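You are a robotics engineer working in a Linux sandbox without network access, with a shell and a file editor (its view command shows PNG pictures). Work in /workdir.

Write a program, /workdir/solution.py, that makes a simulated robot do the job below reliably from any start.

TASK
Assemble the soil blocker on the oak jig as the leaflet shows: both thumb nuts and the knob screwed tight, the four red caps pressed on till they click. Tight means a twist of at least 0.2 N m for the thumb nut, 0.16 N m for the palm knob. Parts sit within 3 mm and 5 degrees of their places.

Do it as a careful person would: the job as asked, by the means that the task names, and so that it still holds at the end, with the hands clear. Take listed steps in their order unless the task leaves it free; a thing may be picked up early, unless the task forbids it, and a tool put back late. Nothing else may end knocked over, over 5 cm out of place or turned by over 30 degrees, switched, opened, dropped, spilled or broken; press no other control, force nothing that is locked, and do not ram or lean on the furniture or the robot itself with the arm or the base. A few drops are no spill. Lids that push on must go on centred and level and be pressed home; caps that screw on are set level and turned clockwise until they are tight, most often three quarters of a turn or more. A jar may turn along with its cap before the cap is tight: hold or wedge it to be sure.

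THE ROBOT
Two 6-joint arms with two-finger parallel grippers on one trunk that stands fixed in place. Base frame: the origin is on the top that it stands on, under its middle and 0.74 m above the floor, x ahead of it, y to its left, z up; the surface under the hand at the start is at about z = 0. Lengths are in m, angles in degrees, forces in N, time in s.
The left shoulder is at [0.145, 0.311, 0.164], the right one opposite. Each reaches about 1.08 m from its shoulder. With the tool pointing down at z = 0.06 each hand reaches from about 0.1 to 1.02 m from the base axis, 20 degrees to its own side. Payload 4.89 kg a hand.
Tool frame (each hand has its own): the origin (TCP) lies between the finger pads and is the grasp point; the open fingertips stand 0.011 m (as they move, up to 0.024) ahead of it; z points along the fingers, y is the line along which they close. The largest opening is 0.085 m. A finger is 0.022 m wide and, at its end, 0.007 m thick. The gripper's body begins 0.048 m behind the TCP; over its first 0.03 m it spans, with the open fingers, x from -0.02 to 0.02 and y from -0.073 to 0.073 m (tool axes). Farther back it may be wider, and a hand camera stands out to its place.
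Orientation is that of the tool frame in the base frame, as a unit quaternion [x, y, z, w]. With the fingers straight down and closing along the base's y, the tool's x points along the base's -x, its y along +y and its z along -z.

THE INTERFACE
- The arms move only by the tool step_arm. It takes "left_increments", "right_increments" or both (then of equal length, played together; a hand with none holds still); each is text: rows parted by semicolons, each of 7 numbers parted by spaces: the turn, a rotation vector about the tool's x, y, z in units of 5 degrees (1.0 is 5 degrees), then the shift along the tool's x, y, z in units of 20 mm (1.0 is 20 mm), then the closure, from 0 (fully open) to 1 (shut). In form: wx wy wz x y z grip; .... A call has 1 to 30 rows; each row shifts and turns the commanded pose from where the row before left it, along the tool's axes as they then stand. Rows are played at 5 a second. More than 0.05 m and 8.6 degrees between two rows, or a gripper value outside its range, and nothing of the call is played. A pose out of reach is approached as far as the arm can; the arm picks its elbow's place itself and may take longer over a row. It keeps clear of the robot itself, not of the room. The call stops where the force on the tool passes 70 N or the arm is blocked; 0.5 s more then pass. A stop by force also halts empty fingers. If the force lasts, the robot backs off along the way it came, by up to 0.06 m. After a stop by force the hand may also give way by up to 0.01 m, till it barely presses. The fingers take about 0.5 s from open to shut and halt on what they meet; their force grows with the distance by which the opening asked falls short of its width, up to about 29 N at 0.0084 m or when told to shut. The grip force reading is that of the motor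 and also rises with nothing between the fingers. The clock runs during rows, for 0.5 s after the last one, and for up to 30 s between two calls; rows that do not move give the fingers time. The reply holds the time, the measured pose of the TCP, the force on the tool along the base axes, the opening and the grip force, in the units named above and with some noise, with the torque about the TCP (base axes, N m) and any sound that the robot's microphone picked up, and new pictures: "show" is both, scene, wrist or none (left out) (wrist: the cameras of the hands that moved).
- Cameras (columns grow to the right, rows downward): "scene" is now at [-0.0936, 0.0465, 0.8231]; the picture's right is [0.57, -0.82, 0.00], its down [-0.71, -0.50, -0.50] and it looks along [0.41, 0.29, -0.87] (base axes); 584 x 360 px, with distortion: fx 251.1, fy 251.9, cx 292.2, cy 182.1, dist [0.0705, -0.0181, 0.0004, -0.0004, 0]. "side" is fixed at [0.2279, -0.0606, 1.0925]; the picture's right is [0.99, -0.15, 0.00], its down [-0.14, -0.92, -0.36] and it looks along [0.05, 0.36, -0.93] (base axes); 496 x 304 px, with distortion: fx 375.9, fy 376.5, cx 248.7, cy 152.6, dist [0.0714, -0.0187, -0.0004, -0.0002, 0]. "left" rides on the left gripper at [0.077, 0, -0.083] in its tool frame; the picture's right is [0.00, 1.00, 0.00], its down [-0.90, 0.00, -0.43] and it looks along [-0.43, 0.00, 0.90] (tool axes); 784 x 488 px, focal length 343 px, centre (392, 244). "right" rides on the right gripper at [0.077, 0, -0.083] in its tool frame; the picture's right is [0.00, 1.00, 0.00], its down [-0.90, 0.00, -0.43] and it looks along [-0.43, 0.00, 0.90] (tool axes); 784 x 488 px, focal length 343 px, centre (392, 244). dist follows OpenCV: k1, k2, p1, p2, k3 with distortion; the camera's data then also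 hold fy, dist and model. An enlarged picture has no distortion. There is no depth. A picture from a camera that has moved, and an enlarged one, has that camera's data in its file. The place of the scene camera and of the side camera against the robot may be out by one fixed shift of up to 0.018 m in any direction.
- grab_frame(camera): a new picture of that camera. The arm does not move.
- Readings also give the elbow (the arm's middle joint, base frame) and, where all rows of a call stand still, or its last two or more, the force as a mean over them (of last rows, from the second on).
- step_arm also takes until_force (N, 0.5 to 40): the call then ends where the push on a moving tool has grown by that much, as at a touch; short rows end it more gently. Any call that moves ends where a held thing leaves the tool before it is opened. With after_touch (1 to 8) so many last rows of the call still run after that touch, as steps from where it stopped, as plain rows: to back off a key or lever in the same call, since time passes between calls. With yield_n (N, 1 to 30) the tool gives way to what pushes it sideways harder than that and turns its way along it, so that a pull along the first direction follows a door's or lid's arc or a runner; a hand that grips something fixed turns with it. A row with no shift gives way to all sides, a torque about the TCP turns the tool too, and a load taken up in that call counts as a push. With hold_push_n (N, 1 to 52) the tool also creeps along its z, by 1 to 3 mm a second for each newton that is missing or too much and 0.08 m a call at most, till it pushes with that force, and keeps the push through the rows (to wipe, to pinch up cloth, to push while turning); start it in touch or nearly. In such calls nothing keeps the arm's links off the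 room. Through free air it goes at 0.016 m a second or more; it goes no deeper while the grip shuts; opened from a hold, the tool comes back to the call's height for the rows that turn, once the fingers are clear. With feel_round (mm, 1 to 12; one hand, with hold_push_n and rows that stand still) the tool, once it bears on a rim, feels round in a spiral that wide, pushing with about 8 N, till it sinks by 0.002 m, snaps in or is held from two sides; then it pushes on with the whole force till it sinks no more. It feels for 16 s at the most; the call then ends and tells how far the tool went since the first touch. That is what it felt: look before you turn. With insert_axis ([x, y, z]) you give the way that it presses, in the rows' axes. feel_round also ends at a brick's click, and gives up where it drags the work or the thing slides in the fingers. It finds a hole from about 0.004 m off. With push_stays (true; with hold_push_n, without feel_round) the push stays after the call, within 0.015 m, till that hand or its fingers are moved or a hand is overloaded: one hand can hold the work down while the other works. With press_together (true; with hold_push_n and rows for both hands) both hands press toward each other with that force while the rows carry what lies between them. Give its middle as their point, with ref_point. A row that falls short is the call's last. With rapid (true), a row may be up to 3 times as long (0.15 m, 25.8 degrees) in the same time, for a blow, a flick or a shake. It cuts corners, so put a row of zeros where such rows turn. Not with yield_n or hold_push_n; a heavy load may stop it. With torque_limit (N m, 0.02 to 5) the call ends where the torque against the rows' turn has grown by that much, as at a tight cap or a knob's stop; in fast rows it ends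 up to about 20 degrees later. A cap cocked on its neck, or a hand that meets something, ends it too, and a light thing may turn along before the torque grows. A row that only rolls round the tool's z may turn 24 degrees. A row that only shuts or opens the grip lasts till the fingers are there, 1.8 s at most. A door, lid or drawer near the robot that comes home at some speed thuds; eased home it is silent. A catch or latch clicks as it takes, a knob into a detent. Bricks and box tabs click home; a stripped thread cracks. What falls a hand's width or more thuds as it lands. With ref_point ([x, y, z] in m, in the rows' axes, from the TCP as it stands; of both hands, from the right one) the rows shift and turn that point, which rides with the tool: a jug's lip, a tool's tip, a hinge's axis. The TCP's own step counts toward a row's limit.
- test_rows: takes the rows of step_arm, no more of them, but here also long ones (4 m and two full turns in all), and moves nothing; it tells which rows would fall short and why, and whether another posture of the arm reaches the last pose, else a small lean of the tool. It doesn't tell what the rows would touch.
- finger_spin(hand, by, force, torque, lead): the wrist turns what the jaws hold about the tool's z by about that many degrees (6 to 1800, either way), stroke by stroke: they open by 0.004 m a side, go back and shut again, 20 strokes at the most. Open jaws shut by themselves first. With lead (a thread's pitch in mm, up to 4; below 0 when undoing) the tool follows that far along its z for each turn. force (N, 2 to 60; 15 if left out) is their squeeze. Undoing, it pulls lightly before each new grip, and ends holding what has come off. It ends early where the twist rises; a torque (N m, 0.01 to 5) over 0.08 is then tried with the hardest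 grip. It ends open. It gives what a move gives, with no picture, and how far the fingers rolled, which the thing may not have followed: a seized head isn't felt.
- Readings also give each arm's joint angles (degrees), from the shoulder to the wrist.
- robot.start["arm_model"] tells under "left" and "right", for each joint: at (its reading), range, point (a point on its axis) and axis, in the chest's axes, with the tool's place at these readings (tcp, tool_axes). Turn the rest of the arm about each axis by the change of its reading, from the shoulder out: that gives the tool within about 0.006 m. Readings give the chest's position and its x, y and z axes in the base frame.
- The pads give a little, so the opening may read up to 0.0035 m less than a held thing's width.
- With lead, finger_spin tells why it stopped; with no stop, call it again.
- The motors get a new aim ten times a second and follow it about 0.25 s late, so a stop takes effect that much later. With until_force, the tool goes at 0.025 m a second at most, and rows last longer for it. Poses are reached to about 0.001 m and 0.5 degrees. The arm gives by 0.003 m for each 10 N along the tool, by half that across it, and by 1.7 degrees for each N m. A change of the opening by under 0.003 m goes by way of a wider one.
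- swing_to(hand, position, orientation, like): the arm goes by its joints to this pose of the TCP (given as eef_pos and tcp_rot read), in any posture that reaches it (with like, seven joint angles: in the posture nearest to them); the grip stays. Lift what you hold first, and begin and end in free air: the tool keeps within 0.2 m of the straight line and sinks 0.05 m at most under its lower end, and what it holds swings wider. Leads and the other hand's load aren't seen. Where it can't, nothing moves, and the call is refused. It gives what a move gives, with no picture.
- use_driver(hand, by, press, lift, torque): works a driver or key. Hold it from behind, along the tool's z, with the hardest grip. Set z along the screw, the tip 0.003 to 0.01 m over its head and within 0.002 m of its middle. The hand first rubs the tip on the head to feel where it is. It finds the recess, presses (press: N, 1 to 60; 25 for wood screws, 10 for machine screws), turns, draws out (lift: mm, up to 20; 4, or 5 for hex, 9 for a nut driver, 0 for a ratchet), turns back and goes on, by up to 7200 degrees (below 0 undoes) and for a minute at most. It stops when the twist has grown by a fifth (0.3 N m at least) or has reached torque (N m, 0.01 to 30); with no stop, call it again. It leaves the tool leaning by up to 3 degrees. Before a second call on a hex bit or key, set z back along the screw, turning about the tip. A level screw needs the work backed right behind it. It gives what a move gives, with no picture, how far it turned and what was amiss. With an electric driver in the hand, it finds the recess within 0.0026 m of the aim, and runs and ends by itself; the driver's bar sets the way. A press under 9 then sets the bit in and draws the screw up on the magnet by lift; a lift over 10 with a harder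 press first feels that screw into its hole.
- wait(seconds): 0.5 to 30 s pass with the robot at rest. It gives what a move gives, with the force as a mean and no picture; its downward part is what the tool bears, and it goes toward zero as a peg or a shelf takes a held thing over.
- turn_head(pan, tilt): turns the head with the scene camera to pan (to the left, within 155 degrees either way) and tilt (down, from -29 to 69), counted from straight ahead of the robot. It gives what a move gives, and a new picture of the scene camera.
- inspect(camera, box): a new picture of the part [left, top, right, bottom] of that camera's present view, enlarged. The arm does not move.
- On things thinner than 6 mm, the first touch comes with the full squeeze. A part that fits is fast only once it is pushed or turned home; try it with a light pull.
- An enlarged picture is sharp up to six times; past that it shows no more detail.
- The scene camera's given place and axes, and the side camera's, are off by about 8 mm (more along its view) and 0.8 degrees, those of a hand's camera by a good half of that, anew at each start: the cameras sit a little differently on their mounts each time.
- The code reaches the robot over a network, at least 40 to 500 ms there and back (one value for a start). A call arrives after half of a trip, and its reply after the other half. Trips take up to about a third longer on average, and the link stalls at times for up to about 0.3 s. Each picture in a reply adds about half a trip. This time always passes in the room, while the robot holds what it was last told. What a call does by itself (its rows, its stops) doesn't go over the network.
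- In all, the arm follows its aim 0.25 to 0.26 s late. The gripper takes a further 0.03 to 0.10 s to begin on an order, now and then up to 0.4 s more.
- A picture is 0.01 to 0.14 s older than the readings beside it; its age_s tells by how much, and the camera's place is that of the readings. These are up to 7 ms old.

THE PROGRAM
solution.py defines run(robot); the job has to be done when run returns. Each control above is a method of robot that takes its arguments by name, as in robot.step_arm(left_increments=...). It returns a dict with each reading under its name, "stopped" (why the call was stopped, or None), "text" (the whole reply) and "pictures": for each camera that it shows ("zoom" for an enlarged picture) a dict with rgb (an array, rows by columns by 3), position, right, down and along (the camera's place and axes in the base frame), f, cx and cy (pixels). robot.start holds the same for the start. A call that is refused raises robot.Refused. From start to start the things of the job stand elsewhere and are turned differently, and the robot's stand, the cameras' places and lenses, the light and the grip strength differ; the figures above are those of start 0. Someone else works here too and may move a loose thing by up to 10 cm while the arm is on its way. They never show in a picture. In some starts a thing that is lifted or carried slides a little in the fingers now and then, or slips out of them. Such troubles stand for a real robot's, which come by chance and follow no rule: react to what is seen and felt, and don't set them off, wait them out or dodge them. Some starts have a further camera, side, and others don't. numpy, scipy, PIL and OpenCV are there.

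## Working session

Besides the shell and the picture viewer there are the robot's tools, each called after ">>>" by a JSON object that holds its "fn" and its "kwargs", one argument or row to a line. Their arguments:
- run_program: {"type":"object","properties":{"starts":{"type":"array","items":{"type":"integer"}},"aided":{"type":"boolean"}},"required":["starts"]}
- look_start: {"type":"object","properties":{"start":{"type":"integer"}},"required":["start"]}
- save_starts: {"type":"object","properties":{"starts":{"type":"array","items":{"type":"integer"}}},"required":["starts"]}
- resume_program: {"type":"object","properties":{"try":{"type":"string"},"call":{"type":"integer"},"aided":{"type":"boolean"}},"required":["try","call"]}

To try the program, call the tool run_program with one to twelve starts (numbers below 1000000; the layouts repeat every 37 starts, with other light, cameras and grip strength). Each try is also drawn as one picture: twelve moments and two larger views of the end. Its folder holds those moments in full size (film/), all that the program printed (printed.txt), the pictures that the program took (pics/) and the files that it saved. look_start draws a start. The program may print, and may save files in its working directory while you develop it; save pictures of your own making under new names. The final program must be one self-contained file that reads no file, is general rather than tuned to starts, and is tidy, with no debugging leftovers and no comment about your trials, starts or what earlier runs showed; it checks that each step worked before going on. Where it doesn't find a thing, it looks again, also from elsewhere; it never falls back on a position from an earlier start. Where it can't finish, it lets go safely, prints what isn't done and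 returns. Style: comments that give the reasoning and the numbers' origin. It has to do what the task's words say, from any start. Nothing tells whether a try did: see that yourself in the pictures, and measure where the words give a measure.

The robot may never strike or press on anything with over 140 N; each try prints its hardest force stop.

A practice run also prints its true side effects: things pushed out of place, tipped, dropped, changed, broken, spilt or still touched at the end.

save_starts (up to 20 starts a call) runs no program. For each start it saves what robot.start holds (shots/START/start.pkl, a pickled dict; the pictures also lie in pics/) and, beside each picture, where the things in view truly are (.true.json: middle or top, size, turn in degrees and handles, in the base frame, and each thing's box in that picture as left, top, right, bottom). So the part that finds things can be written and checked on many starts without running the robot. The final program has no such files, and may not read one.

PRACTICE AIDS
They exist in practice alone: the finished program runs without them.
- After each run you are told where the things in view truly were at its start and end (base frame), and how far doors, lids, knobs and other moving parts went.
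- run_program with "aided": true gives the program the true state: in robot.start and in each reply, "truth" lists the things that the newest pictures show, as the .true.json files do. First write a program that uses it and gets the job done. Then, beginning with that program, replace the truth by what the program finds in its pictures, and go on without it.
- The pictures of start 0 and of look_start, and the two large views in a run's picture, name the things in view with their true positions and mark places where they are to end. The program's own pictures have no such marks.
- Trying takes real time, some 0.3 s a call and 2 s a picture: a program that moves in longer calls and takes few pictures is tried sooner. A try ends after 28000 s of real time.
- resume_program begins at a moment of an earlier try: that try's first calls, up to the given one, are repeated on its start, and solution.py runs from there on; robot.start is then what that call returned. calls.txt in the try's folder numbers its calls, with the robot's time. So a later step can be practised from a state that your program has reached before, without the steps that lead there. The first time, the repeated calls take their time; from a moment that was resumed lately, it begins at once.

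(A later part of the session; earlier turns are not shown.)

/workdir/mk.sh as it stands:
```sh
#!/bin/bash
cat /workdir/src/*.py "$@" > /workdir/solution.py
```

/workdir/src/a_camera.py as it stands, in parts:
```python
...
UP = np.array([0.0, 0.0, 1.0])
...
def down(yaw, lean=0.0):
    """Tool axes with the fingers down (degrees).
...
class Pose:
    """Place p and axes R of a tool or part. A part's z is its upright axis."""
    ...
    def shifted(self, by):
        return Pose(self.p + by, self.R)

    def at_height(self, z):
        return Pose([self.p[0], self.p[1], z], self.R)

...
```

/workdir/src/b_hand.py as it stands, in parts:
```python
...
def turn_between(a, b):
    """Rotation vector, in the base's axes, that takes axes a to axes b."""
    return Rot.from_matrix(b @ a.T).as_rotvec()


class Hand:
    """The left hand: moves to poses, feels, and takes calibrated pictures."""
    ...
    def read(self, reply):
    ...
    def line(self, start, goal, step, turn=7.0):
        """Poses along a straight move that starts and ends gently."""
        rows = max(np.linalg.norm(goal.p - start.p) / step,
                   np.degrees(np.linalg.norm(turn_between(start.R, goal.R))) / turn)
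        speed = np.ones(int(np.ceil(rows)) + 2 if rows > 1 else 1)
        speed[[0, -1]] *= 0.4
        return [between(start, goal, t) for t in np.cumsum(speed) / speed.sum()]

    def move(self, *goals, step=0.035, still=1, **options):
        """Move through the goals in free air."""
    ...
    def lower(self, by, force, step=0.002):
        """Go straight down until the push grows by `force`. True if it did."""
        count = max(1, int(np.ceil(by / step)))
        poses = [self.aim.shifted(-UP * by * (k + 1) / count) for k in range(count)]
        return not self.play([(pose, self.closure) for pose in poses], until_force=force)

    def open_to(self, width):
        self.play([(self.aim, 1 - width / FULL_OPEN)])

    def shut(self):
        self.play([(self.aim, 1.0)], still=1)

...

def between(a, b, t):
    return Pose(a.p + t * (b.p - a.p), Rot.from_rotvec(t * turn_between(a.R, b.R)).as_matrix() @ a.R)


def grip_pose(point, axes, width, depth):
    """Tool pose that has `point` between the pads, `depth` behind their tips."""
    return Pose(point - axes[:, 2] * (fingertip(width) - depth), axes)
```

>>> {"fn": "run_program", "kwargs": {
  "starts": [1,2,3,4,5,6,7,8],
  "aided": true
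}}

```text
start 1: the program crashed; ended at 50 s after 31 calls; force stops 0; side effects: none; picture: runs/025_start1/film.png
truly, at the start (base frame, m): four-cell mould middle [0.511, 0.509, 0.053], turned -95.0 degrees; guide bar middle [0.371, 0.505, 0.019], turned -88.0 degrees; press bar middle [0.431, 0.507, 0.025], turned -88.0 degrees; ejector middle [0.469, 0.303, 0.077], turned -85.0 degrees; spring middle [0.33, 0.191, 0.041], turned 89.0 degrees; ejector middle [0.548, 0.311, 0.077], turned -85.0 degrees; spring middle [0.329, 0.127, 0.041], turned 89.0 degrees; ejector middle [0.476, 0.223, 0.077], turned -85.0 degrees; spring middle [0.387, 0.19, 0.041], turned 89.0 degrees; ejector middle [0.556, 0.231, 0.077], turned -85.0 degrees; spring middle [0.386, 0.126, 0.041], turned 89.0 degrees; push cap middle [0.216, 0.192, 0.016], turned 89.0 degrees; push cap middle [0.215, 0.128, 0.016], turned 89.0 degrees; push cap middle [0.273, 0.192, 0.016], turned 89.0 degrees; push cap middle [0.272, 0.128, 0.016], turned 89.0 degrees; thumb nut middle [0.159, 0.193, 0.015], turned 89.0 degrees
truly, at the end (base frame, m): four-cell mould middle [0.511, 0.509, 0.053], turned -95.0 degrees; guide bar middle [0.371, 0.505, 0.019], turned -88.0 degrees; press bar middle [0.431, 0.507, 0.025], turned -88.0 degrees; ejector middle [0.469, 0.303, 0.077], turned -85.0 degrees; spring middle [0.33, 0.191, 0.041], turned 89.0 degrees; ejector middle [0.548, 0.311, 0.077], turned -85.0 degrees; spring middle [0.329, 0.127, 0.041], turned 89.0 degrees; ejector middle [0.476, 0.223, 0.077], turned -85.0 degrees; spring middle [0.387, 0.19, 0.041], turned 89.0 degrees; ejector middle [0.556, 0.231, 0.077], turned -85.0 degrees; spring middle [0.386,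 0.126, 0.041], turned 89.0 degrees; push cap middle [0.216, 0.192, 0.016], turned 89.0 degrees; push cap middle [0.215, 0.128, 0.016], turned 89.0 degrees; push cap middle [0.273, 0.192, 0.016], turned 89.0 degrees; push cap middle [0.272, 0.128, 0.016], turned 89.0 degrees; thumb nut middle [0.159, 0.193, 0.015], turned 89.0 degrees
Traceback (most recent call last):
  File "solution.py", line 326, in run
    t=t2; h.settle(g,within=0.0006); h.shut()
          ~~~~~~~~^^^^^^^^^^^^^^^^^
  File "solution.py", line 259, in settle
    self.play([(Pose(place, axes), self.closure)])
    ~~~~~~~~~^^^^^^^^^^^^^^^^^^^^^^^^^^^^^^^^^^^^^
  File "solution.py", line 211, in play
    self.read(self.robot.step_arm(left_increments=";".join(rows), **options))
              ~~~~~~~~~~~~~~~~~~~^^^^^^^^^^^^^^^^^^^^^^^^^^^^^^^^^^^^^^^^^^^
Refused: row 1 steps farther than a row can; nothing moved

start 2: the program crashed; ended at 39 s after 22 calls; force stops 0; side effects: none; picture: runs/025_start2/film.png
truly, at the start (base frame, m): four-cell mould middle [0.515, 0.513, 0.053], turned -95.0 degrees; guide bar middle [0.37, 0.515, 0.019], turned -96.0 degrees; press bar middle [0.43, 0.508, 0.025], turned -96.0 degrees; ejector middle [0.492, 0.311, 0.077], turned -90.0 degrees; spring middle [0.334, 0.176, 0.041], turned 71.0 degrees; ejector middle [0.572, 0.31, 0.077], turned -90.0 degrees; spring middle [0.313, 0.116, 0.041], turned 71.0 degrees; ejector middle [0.491, 0.231, 0.077], turned -90.0 degrees; spring middle [0.387, 0.157, 0.041], turned 71.0 degrees; ejector middle [0.571, 0.23, 0.077], turned -90.0 degrees; spring middle [0.367, 0.097, 0.041], turned 71.0 degrees; push cap middle [0.226, 0.213, 0.016], turned 71.0 degrees; push cap middle [0.205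, 0.153, 0.016], turned 71.0 degrees; push cap middle [0.28, 0.195, 0.016], turned 71.0 degrees; push cap middle [0.259, 0.134, 0.016], turned 71.0 degrees; thumb nut middle [0.172, 0.232, 0.015], turned 71.0 degrees
truly, at the end (base frame, m): four-cell mould middle [0.515, 0.513, 0.053], turned -95.0 degrees; guide bar middle [0.37, 0.515, 0.019], turned -96.0 degrees; press bar middle [0.43, 0.508, 0.025], turned -96.0 degrees; ejector middle [0.492, 0.311, 0.077], turned -90.0 degrees; spring middle [0.334, 0.176, 0.041], turned 71.0 degrees; ejector middle [0.572, 0.31, 0.077], turned -90.0 degrees; spring middle [0.313, 0.116, 0.041], turned 71.0 degrees; ejector middle [0.491, 0.231, 0.077], turned -90.0 degrees; spring middle [0.387, 0.157, 0.041], turned 71.0 degrees; ejector middle [0.571, 0.23, 0.077], turned -90.0 degrees; spring middle [0.367, 0.097, 0.041], turned 71.0 degrees; push cap middle [0.226, 0.213, 0.016], turned 71.0 degrees; push cap middle [0.205, 0.153, 0.016], turned 71.0 degrees; push cap middle [0.28, 0.195, 0.016], turned 71.0 degrees; push cap middle [0.259, 0.134, 0.016], turned 71.0 degrees; thumb nut middle [0.172, 0.232, 0.015], turned 71.0 degrees
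Traceback (most recent call last):
  File "solution.py", line 326, in run
    t=t2; h.settle(g,within=0.0006); h.shut()
          ~~~~~~~~^^^^^^^^^^^^^^^^^
  File "solution.py", line 259, in settle
    self.play([(Pose(place, axes), self.closure)])
    ~~~~~~~~~^^^^^^^^^^^^^^^^^^^^^^^^^^^^^^^^^^^^^
  File "solution.py", line 211, in play
    self.read(self.robot.step_arm(left_increments=";".join(rows), **options))
              ~~~~~~~~~~~~~~~~~~~^^^^^^^^^^^^^^^^^^^^^^^^^^^^^^^^^^^^^^^^^^^
Refused: row 1 steps farther than a row can; nothing moved

start 3: the program crashed; ended at 38 s after 22 calls; force stops 0; side effects: none; picture: runs/025_start3/film.png
truly, at the start (base frame, m): four-cell mould middle [0.53, 0.526, 0.053], turned -106.0 degrees; guide bar middle [0.365, 0.478, 0.019], turned -88.0 degrees; press bar middle [0.425, 0.48, 0.025], turned -88.0 degrees; ejector middle [0.469, 0.312, 0.077], turned -94.0 degrees; spring middle [0.308, 0.233, 0.041], turned 100.0 degrees; ejector middle [0.549, 0.306, 0.077], turned -94.0 degrees; spring middle [0.319, 0.17, 0.041], turned 100.0 degrees; ejector middle [0.463, 0.232, 0.077], turned -94.0 degrees; spring middle [0.364, 0.242, 0.041], turned 100.0 degrees; ejector middle [0.543, 0.226, 0.077], turned -94.0 degrees; spring middle [0.375, 0.179, 0.041], turned 100.0 degrees; push cap middle [0.196, 0.213, 0.016], turned 100.0 degrees; push cap middle [0.207, 0.15, 0.016], turned 100.0 degrees; push cap middle [0.252, 0.223, 0.016], turned 100.0 degrees; push cap middle [0.263, 0.16, 0.016], turned 100.0 degrees; thumb nut middle [0.139, 0.204, 0.015], turned 100.0 degrees
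truly, at the end (base frame, m): four-cell mould middle [0.53, 0.526, 0.053], turned -106.0 degrees; guide bar middle [0.365, 0.478, 0.019], turned -88.0 degrees; press bar middle [0.425, 0.48, 0.025], turned -88.0 degrees; ejector middle [0.469, 0.312, 0.077], turned -94.0 degrees; spring middle [0.308, 0.233, 0.041], turned 100.0 degrees; ejector middle [0.549, 0.306, 0.077], turned -94.0 degrees; spring middle [0.319, 0.17, 0.041], turned 100.0 degrees; ejector middle [0.463, 0.232, 0.077], turned -94.0 degrees; spring middle [0.364, 0.242, 0.041], turned 100.0 degrees; ejector middle [0.543, 0.226, 0.077], turned -94.0 degrees; spring middle [0.375, 0.179, 0.041], turned 100.0 degrees; push cap middle [0.196, 0.213, 0.016], turned 100.0 degrees; push cap middle [0.207, 0.15, 0.016], turned 100.0 degrees; push cap middle [0.252, 0.223, 0.016], turned 100.0 degrees; push cap middle [0.263, 0.16, 0.016], turned 100.0 degrees; thumb nut middle [0.139, 0.204, 0.015], turned 100.0 degrees
Traceback (most recent call last):
  File "solution.py", line 326, in run
    t=t2; h.settle(g,within=0.0006); h.shut()
          ~~~~~~~~^^^^^^^^^^^^^^^^^
  File "solution.py", line 259, in settle
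    self.play([(Pose(place, axes), self.closure)])
    ~~~~~~~~~^^^^^^^^^^^^^^^^^^^^^^^^^^^^^^^^^^^^^
  File "solution.py", line 211, in play
    self.read(self.robot.step_arm(left_increments=";".join(rows), **options))
              ~~~~~~~~~~~~~~~~~~~^^^^^^^^^^^^^^^^^^^^^^^^^^^^^^^^^^^^^^^^^^^
Refused: row 1 steps farther than a row can; nothing moved

start 4: the program crashed; ended at 37 s after 23 calls; force stops 0; side effects: none; picture: runs/025_start4/film.png
truly, at the start (base frame, m): four-cell mould middle [0.55, 0.504, 0.053], turned -91.0 degrees; guide bar middle [0.392, 0.53, 0.019], turned -81.0 degrees; press bar middle [0.452, 0.539, 0.025], turned -81.0 degrees; ejector middle [0.477, 0.314, 0.077], turned -90.0 degrees; spring middle [0.28, 0.202, 0.041], turned 112.0 degrees; ejector middle [0.557, 0.315, 0.077], turned -90.0 degrees; spring middle [0.303, 0.143, 0.041], turned 112.0 degrees; ejector middle [0.478, 0.234, 0.077], turned -90.0 degrees; spring middle [0.333, 0.223, 0.041], turned 112.0 degrees; ejector middle [0.558, 0.235, 0.077], turned -90.0 degrees; spring middle [0.356, 0.164, 0.041], turned 112.0 degrees; push cap middle [0.174, 0.16, 0.016], turned 112.0 degrees; push cap middle [0.198, 0.101, 0.016], turned 112.0 degrees; push cap middle [0.227, 0.181, 0.016], turned 112.0 degrees; push cap middle [0.25, 0.122, 0.016], turned 112.0 degrees; thumb nut middle [0.121, 0.139, 0.015], turned 112.0 degrees
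truly, at the end (base frame, m): four-cell mould middle [0.551, 0.504, 0.053], turned -91.0 degrees; guide bar middle [0.392, 0.53, 0.019], turned -81.0 degrees; press bar middle [0.452, 0.539, 0.025], turned -81.0 degrees; ejector middle [0.477, 0.314, 0.077], turned -90.0 degrees; spring middle [0.28, 0.202, 0.041], turned 112.0 degrees; ejector middle [0.557, 0.315, 0.077], turned -90.0 degrees; spring middle [0.303, 0.143, 0.041], turned 112.0 degrees; ejector middle [0.478, 0.234, 0.077], turned -90.0 degrees; spring middle [0.333, 0.223, 0.041], turned 112.0 degrees; ejector middle [0.558, 0.235, 0.077], turned -90.0 degrees; spring middle [0.356, 0.164, 0.041], turned 112.0 degrees; push cap middle [0.174, 0.16, 0.016], turned 112.0 degrees; push cap middle [0.198, 0.101, 0.016], turned 112.0 degrees; push cap middle [0.227, 0.181, 0.016], turned 112.0 degrees; push cap middle [0.25, 0.122, 0.016], turned 112.0 degrees; thumb nut middle [0.121, 0.139, 0.015], turned 112.0 degrees
Traceback (most recent call last):
  File "solution.py", line 326, in run
    t=t2; h.settle(g,within=0.0006); h.shut()
          ~~~~~~~~^^^^^^^^^^^^^^^^^
  File "solution.py", line 259, in settle
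    self.play([(Pose(place, axes), self.closure)])
    ~~~~~~~~~^^^^^^^^^^^^^^^^^^^^^^^^^^^^^^^^^^^^^
  File "solution.py", line 211, in play
    self.read(self.robot.step_arm(left_increments=";".join(rows), **options))
              ~~~~~~~~~~~~~~~~~~~^^^^^^^^^^^^^^^^^^^^^^^^^^^^^^^^^^^^^^^^^^^
Refused: row 1 steps farther than a row can; nothing moved

start 5: the program crashed; ended at 43 s after 24 calls; force stops 0; side effects: none; picture: runs/025_start5/film.png
truly, at the start (base frame, m): four-cell mould middle [0.522, 0.524, 0.053], turned -94.0 degrees; guide bar middle [0.375, 0.502, 0.019], turned -96.0 degrees; press bar middle [0.435, 0.495, 0.025], turned -96.0 degrees; ejector middle [0.501, 0.32, 0.077], turned -92.0 degrees; spring middle [0.297, 0.233, 0.041], turned 80.0 degrees; ejector middle [0.581, 0.318, 0.077], turned -92.0 degrees; spring middle [0.285, 0.17, 0.041], turned 80.0 degrees; ejector middle [0.499, 0.24, 0.077], turned -92.0 degrees; spring middle [0.353, 0.222, 0.041], turned 80.0 degrees; ejector middle [0.579, 0.238, 0.077], turned -92.0 degrees; spring middle [0.342, 0.159, 0.041], turned 80.0 degrees; push cap middle [0.185, 0.253, 0.016], turned 80.0 degrees; push cap middle [0.173, 0.19, 0.016], turned 80.0 degrees; push cap middle [0.241, 0.243, 0.016], turned 80.0 degrees; push cap middle [0.229, 0.18, 0.016], turned 80.0 degrees; thumb nut middle [0.129, 0.263, 0.015], turned 80.0 degrees
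truly, at the end (base frame, m): four-cell mould middle [0.522, 0.524, 0.053], turned -94.0 degrees; guide bar middle [0.375, 0.502, 0.019], turned -96.0 degrees; press bar middle [0.435, 0.495, 0.025], turned -96.0 degrees; ejector middle [0.501, 0.32, 0.077], turned -92.0 degrees; spring middle [0.297, 0.233, 0.041], turned 80.0 degrees; ejector middle [0.581, 0.318, 0.077], turned -92.0 degrees; spring middle [0.285, 0.17, 0.041], turned 80.0 degrees; ejector middle [0.499, 0.24, 0.077], turned -92.0 degrees; spring middle [0.353, 0.222, 0.041], turned 80.0 degrees; ejector middle [0.579, 0.238, 0.077], turned -92.0 degrees; spring middle [0.342, 0.159, 0.041], turned 80.0 degrees; push cap middle [0.185, 0.253, 0.016], turned 80.0 degrees; push cap middle [0.173, 0.19, 0.016], turned 80.0 degrees; push cap middle [0.241, 0.243, 0.016], turned 80.0 degrees; push cap middle [0.229, 0.18, 0.016], turned 80.0 degrees; thumb nut middle [0.129, 0.263, 0.015], turned 80.0 degrees
Traceback (most recent call last):
  File "solution.py", line 326, in run
    t=t2; h.settle(g,within=0.0006); h.shut()
          ~~~~~~~~^^^^^^^^^^^^^^^^^
  File "solution.py", line 259, in settle
    self.play([(Pose(place, axes), self.closure)])
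    ~~~~~~~~~^^^^^^^^^^^^^^^^^^^^^^^^^^^^^^^^^^^^^
  File "solution.py", line 211, in play
    self.read(self.robot.step_arm(left_increments=";".join(rows), **options))
              ~~~~~~~~~~~~~~~~~~~^^^^^^^^^^^^^^^^^^^^^^^^^^^^^^^^^^^^^^^^^^^
Refused: row 1 steps farther than a row can; nothing moved

start 6: the program crashed; ended at 37 s after 23 calls; force stops 0; side effects: none; picture: runs/025_start6/film.png
truly, at the start (base frame, m): four-cell mould middle [0.55, 0.525, 0.053], turned -86.0 degrees; guide bar middle [0.361, 0.472, 0.019], turned -85.0 degrees; press bar middle [0.421, 0.478, 0.025], turned -85.0 degrees; ejector middle [0.495, 0.304, 0.077], turned -84.0 degrees; spring middle [0.291, 0.16, 0.041], turned 97.0 degrees; ejector middle [0.575, 0.312, 0.077], turned -84.0 degrees; spring middle [0.299, 0.097, 0.041], turned 97.0 degrees; ejector middle [0.504, 0.224, 0.077], turned -84.0 degrees; spring middle [0.347, 0.167, 0.041], turned 97.0 degrees; ejector middle [0.583, 0.233, 0.077], turned -84.0 degrees; spring middle [0.355, 0.104, 0.041], turned 97.0 degrees; push cap middle [0.178, 0.146, 0.016], turned 97.0 degrees; push cap middle [0.186, 0.083, 0.016], turned 97.0 degrees; push cap middle [0.234, 0.153, 0.016], turned 97.0 degrees; push cap middle [0.242, 0.09, 0.016], turned 97.0 degrees; thumb nut middle [0.121, 0.139, 0.015], turned 97.0 degrees
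truly, at the end (base frame, m): four-cell mould middle [0.55, 0.525, 0.053], turned -86.0 degrees; guide bar middle [0.361, 0.472, 0.019], turned -85.0 degrees; press bar middle [0.421, 0.478, 0.025], turned -85.0 degrees; ejector middle [0.495, 0.304, 0.077], turned -84.0 degrees; spring middle [0.291, 0.16, 0.041], turned 97.0 degrees; ejector middle [0.575, 0.312, 0.077], turned -84.0 degrees; spring middle [0.299, 0.097, 0.041], turned 97.0 degrees; ejector middle [0.504, 0.224, 0.077], turned -84.0 degrees; spring middle [0.347, 0.167, 0.041], turned 97.0 degrees; ejector middle [0.583, 0.233, 0.077], turned -84.0 degrees; spring middle [0.355, 0.104, 0.041], turned 97.0 degrees; push cap middle [0.178, 0.146, 0.016], turned 97.0 degrees; push cap middle [0.186, 0.083, 0.016], turned 97.0 degrees; push cap middle [0.234, 0.153, 0.016], turned 97.0 degrees; push cap middle [0.242, 0.09, 0.016], turned 97.0 degrees; thumb nut middle [0.121, 0.139, 0.015], turned 97.0 degrees
Traceback (most recent call last):
  File "solution.py", line 326, in run
    t=t2; h.settle(g,within=0.0006); h.shut()
          ~~~~~~~~^^^^^^^^^^^^^^^^^
  File "solution.py", line 259, in settle
    self.play([(Pose(place, axes), self.closure)])
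    ~~~~~~~~~^^^^^^^^^^^^^^^^^^^^^^^^^^^^^^^^^^^^^
  File "solution.py", line 211, in play
    self.read(self.robot.step_arm(left_increments=";".join(rows), **options))
              ~~~~~~~~~~~~~~~~~~~^^^^^^^^^^^^^^^^^^^^^^^^^^^^^^^^^^^^^^^^^^^
Refused: row 1 steps farther than a row can; nothing moved

start 7: the program crashed; ended at 37 s after 24 calls; force stops 0; side effects: none; picture: runs/025_start7/film.png
truly, at the start (base frame, m): four-cell mould middle [0.536, 0.516, 0.053], turned -106.0 degrees; guide bar middle [0.363, 0.47, 0.019], turned -90.0 degrees; press bar middle [0.423, 0.47, 0.025], turned -90.0 degrees; ejector middle [0.469, 0.312, 0.077], turned -93.0 degrees; spring middle [0.294, 0.198, 0.041], turned 80.0 degrees; ejector middle [0.549, 0.308, 0.077], turned -93.0 degrees; spring middle [0.283, 0.135, 0.041], turned 80.0 degrees; ejector middle [0.464, 0.233, 0.077], turned -93.0 degrees; spring middle [0.35, 0.188, 0.041], turned 80.0 degrees; ejector middle [0.544, 0.228, 0.077], turned -93.0 degrees; spring middle [0.339, 0.125, 0.041], turned 80.0 degrees; push cap middle [0.181, 0.218, 0.016], turned 80.0 degrees; push cap middle [0.17, 0.155, 0.016], turned 80.0 degrees; push cap middle [0.238, 0.208, 0.016], turned 80.0 degrees; push cap middle [0.226, 0.145, 0.016], turned 80.0 degrees; thumb nut middle [0.125, 0.228, 0.015], turned 80.0 degrees
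truly, at the end (base frame, m): four-cell mould middle [0.537, 0.516, 0.053], turned -106.0 degrees; guide bar middle [0.363, 0.47, 0.019], turned -90.0 degrees; press bar middle [0.423, 0.47, 0.025], turned -90.0 degrees; ejector middle [0.469, 0.312, 0.077], turned -93.0 degrees; spring middle [0.294, 0.198, 0.041], turned 80.0 degrees; ejector middle [0.549, 0.308, 0.077], turned -93.0 degrees; spring middle [0.283, 0.135, 0.041], turned 80.0 degrees; ejector middle [0.464, 0.233, 0.077], turned -93.0 degrees; spring middle [0.35, 0.188, 0.041], turned 80.0 degrees; ejector middle [0.544, 0.228, 0.077], turned -93.0 degrees; spring middle [0.339, 0.125, 0.041], turned 80.0 degrees; push cap middle [0.181, 0.218, 0.016], turned 80.0 degrees; push cap middle [0.17, 0.155, 0.016], turned 80.0 degrees; push cap middle [0.238, 0.208, 0.016], turned 80.0 degrees; push cap middle [0.226, 0.145, 0.016], turned 80.0 degrees; thumb nut middle [0.125, 0.228, 0.015], turned 80.0 degrees
Traceback (most recent call last):
  File "solution.py", line 326, in run
    t=t2; h.settle(g,within=0.0006); h.shut()
          ~~~~~~~~^^^^^^^^^^^^^^^^^
  File "solution.py", line 259, in settle
    self.play([(Pose(place, axes), self.closure)])
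    ~~~~~~~~~^^^^^^^^^^^^^^^^^^^^^^^^^^^^^^^^^^^^^
  File "solution.py", line 211, in play
    self.read(self.robot.step_arm(left_increments=";".join(rows), **options))
              ~~~~~~~~~~~~~~~~~~~^^^^^^^^^^^^^^^^^^^^^^^^^^^^^^^^^^^^^^^^^^^
Refused: row 1 steps farther than a row can; nothing moved

start 8: the program ran to its end; ended at 258 s after 159 calls; force stops 0; side effects: none; picture: runs/025_start8/film.png
truly, at the start (base frame, m): four-cell mould middle [0.527, 0.524, 0.053], turned -87.0 degrees; guide bar middle [0.351, 0.517, 0.019], turned -90.0 degrees; press bar middle [0.411, 0.517, 0.025], turned -90.0 degrees; ejector middle [0.451, 0.318, 0.077], turned -94.0 degrees; spring middle [0.432, 0.135, 0.041], turned 90.0 degrees; ejector middle [0.531, 0.313, 0.077], turned -94.0 degrees; spring middle [0.432, 0.071, 0.041], turned 90.0 degrees; ejector middle [0.446, 0.238, 0.077], turned -94.0 degrees; spring middle [0.489, 0.135, 0.041], turned 90.0 degrees; ejector middle [0.526, 0.233, 0.077], turned -94.0 degrees; spring middle [0.489, 0.071, 0.041], turned 90.0 degrees; push cap middle [0.318, 0.135, 0.016], turned 90.0 degrees; push cap middle [0.318, 0.071, 0.016], turned 90.0 degrees; push cap middle [0.375, 0.135, 0.016], turned 90.0 degrees; push cap middle [0.375, 0.071, 0.016], turned 90.0 degrees; thumb nut middle [0.261, 0.135, 0.015], turned 90.0 degrees
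truly, at the end (base frame, m): four-cell mould middle [0.528, 0.524, 0.053], turned -87.0 degrees; guide bar middle [0.351, 0.517, 0.019], turned -90.0 degrees; press bar middle [0.41, 0.517, 0.025], turned -90.0 degrees; ejector middle [0.45, 0.318, 0.077], turned -94.0 degrees; spring middle [0.434, 0.134, 0.041], turned 90.0 degrees; ejector middle [0.529, 0.314, 0.077], turned -93.0 degrees; spring middle [0.433, 0.071, 0.041], turned 90.0 degrees; ejector middle [0.446, 0.238, 0.077], turned -94.0 degrees; spring middle [0.49, 0.135, 0.041], turned 90.0 degrees; ejector middle [0.526, 0.233, 0.077], turned -94.0 degrees; spring middle [0.49, 0.07, 0.041], turned 90.0 degrees; push cap middle [0.32, 0.138, 0.016], turned 90.0 degrees; push cap middle [0.319, 0.071, 0.016], turned 90.0 degrees; push cap middle [0.376, 0.136, 0.016], turned 90.0 degrees; push cap middle [0.376, 0.071, 0.016], turned 90.0 degrees; thumb nut middle [0.262, 0.135, 0.015], turned 90.0 degrees
grip 257.4
```

```bash
cd /workdir; python3 - <<'EOF'
s=open('src/b_hand.py').read()
a=s.index('def between(');b=s.index('def grip_pose')
s=s[:a]+'''def angles(axes):
    """Yaw, lean and roll of the tool, in degrees, as down() counts them."""
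    return Rot.from_matrix(axes @ down(0).T).as_euler("ZYX", degrees=True)


def between(a, b, t):
    """A pose on the way from a to b. The yaw never goes round by the back,
    where the wrist has its stop."""
    mix = (1 - t) * angles(a.R) + t * angles(b.R)
    return Pose(a.p + t * (b.p - a.p), Rot.from_euler("ZYX", mix, degrees=True).as_matrix() @ down(0))


'''+s[b:]
s=s.replace("np.degrees(np.linalg.norm(turn_between(start.R, goal.R))) / turn)","np.linalg.norm(angles(goal.R) - angles(start.R)) / turn)")
open('src/b_hand.py','w').write(s)
EOF
./mk.sh e12.py
```

```text
(no output)
```

>>> {"fn": "run_program", "kwargs": {
  "starts": [1,2],
  "aided": true
}}

```text
start 1: the program ran to its end; ended at 251 s after 146 calls; force stops 1, the hardest at 70 N; side effects: none; picture: runs/026_start1/film.png
truly, at the start (base frame, m): four-cell mould middle [0.511, 0.509, 0.053], turned -95.0 degrees; guide bar middle [0.371, 0.505, 0.019], turned -88.0 degrees; press bar middle [0.431, 0.507, 0.025], turned -88.0 degrees; ejector middle [0.469, 0.303, 0.077], turned -85.0 degrees; spring middle [0.33, 0.191, 0.041], turned 89.0 degrees; ejector middle [0.548, 0.311, 0.077], turned -85.0 degrees; spring middle [0.329, 0.127, 0.041], turned 89.0 degrees; ejector middle [0.476, 0.223, 0.077], turned -85.0 degrees; spring middle [0.387, 0.19, 0.041], turned 89.0 degrees; ejector middle [0.556, 0.231, 0.077], turned -85.0 degrees; spring middle [0.386, 0.126, 0.041], turned 89.0 degrees; push cap middle [0.216, 0.192, 0.016], turned 89.0 degrees; push cap middle [0.215, 0.128, 0.016], turned 89.0 degrees; push cap middle [0.273, 0.192, 0.016], turned 89.0 degrees; push cap middle [0.272, 0.128, 0.016], turned 89.0 degrees; thumb nut middle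 [0.159, 0.193, 0.015], turned 89.0 degrees
truly, at the end (base frame, m): four-cell mould middle [0.519, 0.509, 0.053], turned -95.0 degrees; guide bar middle [0.371, 0.505, 0.019], turned -88.0 degrees; press bar middle [0.432, 0.509, 0.025], turned -88.0 degrees; ejector middle [0.468, 0.303, 0.077], turned -85.0 degrees; spring middle [0.37, 0.202, 0.015], turned 104.0 degrees; ejector middle [0.547, 0.31, 0.077], turned -85.0 degrees; spring middle [0.33, 0.127, 0.041], turned 89.0 degrees; ejector middle [0.476, 0.223, 0.077], turned -85.0 degrees; spring middle [0.388, 0.19, 0.041], turned 89.0 degrees; ejector middle [0.556, 0.231, 0.077], turned -85.0 degrees; spring middle [0.387, 0.126, 0.041], turned 89.0 degrees; push cap middle [0.218, 0.193, 0.016], turned 89.0 degrees; push cap middle [0.216, 0.128, 0.016], turned 89.0 degrees; push cap middle [0.433, 0.323, 0.022], turned 34.0 degrees; push cap middle [0.273, 0.128, 0.016], turned 89.0 degrees; thumb nut middle [0.159, 0.193, 0.015], turned 89.0 degrees
  STOP ejector 0 [0.5469 0.3148 0.1808] stopped in row 5 (left hand): the held thing left the tool; the commanded pose i 0.0 []
  SLID ejector 0 [-15.99952635   0.36376101  36.67673424] 0 [0.547, 0.31, 0.077] 0.0
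  SLID press bar 0 [0.88429388 0.03465202 0.54354602] 4 [0.43, 0.509, 0.077] 0.0241
  SLID press bar 2 [-0.88185319  0.85986219  2.27720058] 0 [0.33, 0.402, 0.264] 0.0241
  SLID push cap 2 [-194.36635136  -77.49480907  170.87356737] 0 [0.433, 0.323, 0.022] 0.0003
  STOP push cap 3 [0.3322 0.4012 0.2808] stopped in row 1 (left hand): the held thing left the tool; the commanded pose i 0.0003 []
grip 250.3

start 2: the program ran to its end; ended at 242 s after 130 calls; force stops 0; side effects: none; picture: runs/026_start2/film.png
truly, at the start (base frame, m): four-cell mould middle [0.515, 0.513, 0.053], turned -95.0 degrees; guide bar middle [0.37, 0.515, 0.019], turned -96.0 degrees; press bar middle [0.43, 0.508, 0.025], turned -96.0 degrees; ejector middle [0.492, 0.311, 0.077], turned -90.0 degrees; spring middle [0.334, 0.176, 0.041], turned 71.0 degrees; ejector middle [0.572, 0.31, 0.077], turned -90.0 degrees; spring middle [0.313, 0.116, 0.041], turned 71.0 degrees; ejector middle [0.491, 0.231, 0.077], turned -90.0 degrees; spring middle [0.387, 0.157, 0.041], turned 71.0 degrees; ejector middle [0.571, 0.23, 0.077], turned -90.0 degrees; spring middle [0.367, 0.097, 0.041], turned 71.0 degrees; push cap middle [0.226, 0.213, 0.016], turned 71.0 degrees; push cap middle [0.205, 0.153, 0.016], turned 71.0 degrees; push cap middle [0.28, 0.195, 0.016], turned 71.0 degrees; push cap middle [0.259, 0.134, 0.016], turned 71.0 degrees; thumb nut middle [0.172, 0.232, 0.015], turned 71.0 degrees
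truly, at the end (base frame, m): four-cell mould middle [0.515, 0.512, 0.053], turned -94.0 degrees; guide bar middle [0.37, 0.515, 0.019], turned -96.0 degrees; press bar middle [0.43, 0.509, 0.025], turned -96.0 degrees; ejector middle [0.492, 0.311, 0.077], turned -90.0 degrees; spring middle [0.333, 0.175, 0.041], turned 72.0 degrees; ejector middle [0.571, 0.31, 0.077], turned -90.0 degrees; spring middle [0.312, 0.115, 0.041], turned 71.0 degrees; ejector middle [0.491, 0.231, 0.077], turned -90.0 degrees; spring middle [0.387, 0.156, 0.041], turned 75.0 degrees; ejector middle [0.571, 0.23, 0.077], turned -90.0 degrees; spring middle [0.366, 0.096, 0.041], turned 71.0 degrees; push cap middle [0.226, 0.213, 0.016], turned 70.0 degrees; push cap middle [0.205, 0.153, 0.016], turned 71.0 degrees; push cap middle [0.279, 0.195, 0.016], turned 71.0 degrees; push cap middle [0.259, 0.134, 0.016], turned 71.0 degrees; thumb nut middle [0.172, 0.232, 0.015], turned 71.0 degrees
grip 241.8
```

```bash
cd /workdir; for d in runs/02[0-6]*; do echo $d $(stat -c %y $d/calls.txt | cut -c12-19) $(tail -1 $d/calls.txt); done; nproc; ls runs/026_start1 runs/026_start1/film; ls runs/026_start1/pics | wc -l; grep -v "step_arm$" runs/026_start1/calls.txt | tr '\n' ';' | sed 's/ s grab_frame//g'
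```

```text
runs/020_start0 00:00:00 510 805.7 s wait
runs/021_start0 00:00:00 552 864.4 s grab_frame
runs/022_start0 00:00:00 733 1095.0 s wait
runs/023_start0 00:00:00 848 1239.0 s wait
runs/024_start0 00:00:00 962 1517.9 s wait
runs/025_start1 00:00:00 30 49.8 s step_arm
runs/025_start2 00:00:00 21 39.0 s step_arm
runs/025_start3 00:00:00 21 37.5 s step_arm
runs/025_start4 00:00:00 22 36.6 s step_arm
runs/025_start5 00:00:00 23 42.9 s step_arm
runs/025_start6 00:00:00 22 36.6 s step_arm
runs/025_start7 00:00:00 23 37.0 s step_arm
runs/025_start8 00:00:00 159 257.4 s step_arm
runs/026_start1 00:00:00 146 250.3 s step_arm
runs/026_start2 00:00:00 130 241.8 s step_arm
2
runs/026_start1:
calls.txt
film
film.png
pics
printed.txt
solution.py

runs/026_start1/film:
00_0s.png
01_20s.png
02_40s.png
03_53s.png
04_70s.png
05_94s.png
06_112s.png
07_136s.png
08_160s.png
09_181s.png
10_215s.png
11_251s.png
68
4 10.1;10 17.8;13 23.4;16 29.1;22 45.2;27 52.6;31 59.6;42 72.4;45 77.3;48 82.3;54 98.5;65 112.5;68 118.0;71 123.5;77 137.0;85 147.0;88 152.4;91 157.9;96 167.9;102 175.7;105 181.4;108 187.1;113 198.3;122 209.3;125 215.2;128 221.1;133 231.8;139 239.8;142 245.6;144 247.3;
```

View /workdir/runs/026_start1/film.png

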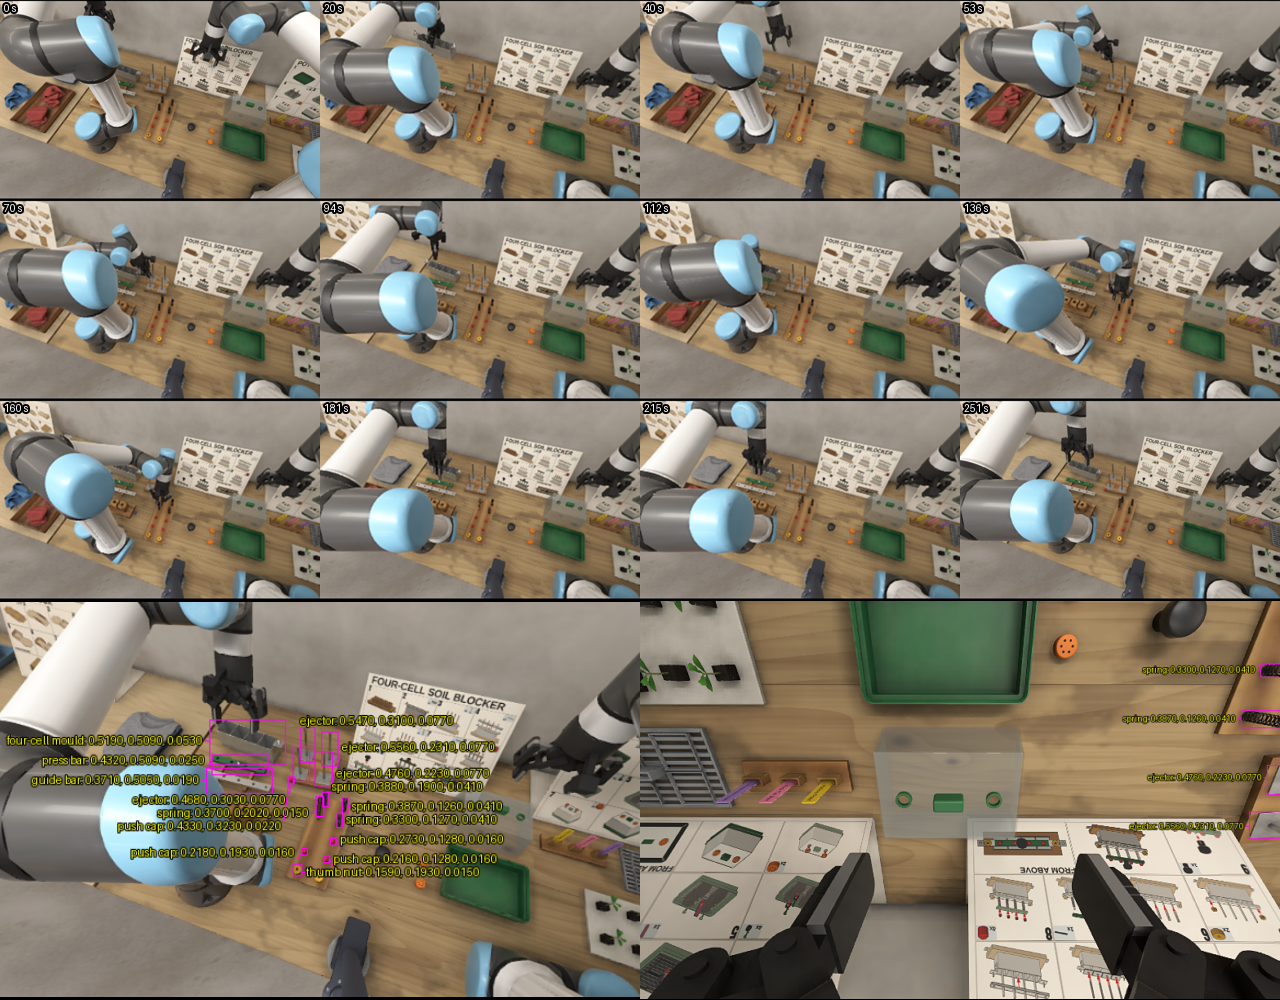

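```bash
cd /workdir; cat > e13.py <<'EOF'
def run(robot):
    h=Hand(robot); last={}
    rd=h.read
    def read(r): rd(r); last['r']=r
    h.read=read
    robot.step_arm(right_increments=';'.join(['0 0 0 0.5 -2 0 0']*7))
    def near(p): return min([t for t in last['r']['truth'] if t['name']=='ejector'],key=lambda t:np.linalg.norm(np.array(t['centre'])-p))
    t=max([t for t in robot.start['truth'] if t['name']=='ejector'],key=lambda t:t['centre'][1]-t['centre'][0])
    g=grip_pose(np.array([*t['centre'][:2],0.085]),down(90,45),0.008,0.016)
    h.move(g.at_height(0.27),g.shifted(UP*0.09)); h.open_to(0.035); robot.grab_frame(camera='left')
    out=[]
    for n in range(6):
        t=near(t['centre']); g=grip_pose(np.array([*t['centre'][:2],0.085]),down(90,45),0.008,0.016)
        h.move(g); h.shut(); t=near(t['centre']); rel0=np.array(t['centre'])-h.pose.p; tilt=0
        for k,goal in enumerate([g.shifted(UP*0.04),g.shifted(UP*0.12),g.shifted([-0.1,0.1,0.12]),g.shifted(UP*0.12),g.shifted(UP*0.04)]):
            done=h.move(goal)
            t3=near(h.pose.p+rel0); rel=np.array(t3['centre'])-h.pose.p
            if not done or np.linalg.norm(rel-rel0)>0.002 or abs(t3['tilt']-tilt)>1: print(n,k,'t',last['r']['time'],'done',done,np.round((rel-rel0)*1000),t3['tilt'],t3['centre'],h.width); rel0=rel; tilt=t3['tilt']
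            if not done: break
        if done: h.lower(0.045,3,0.005)
        h.open_to(0.035); t=near(t['centre'])
        if t['tilt']>2: print('fell',t['centre']); break
EOF
./mk.sh e13.py
```

```text
(no output)
```

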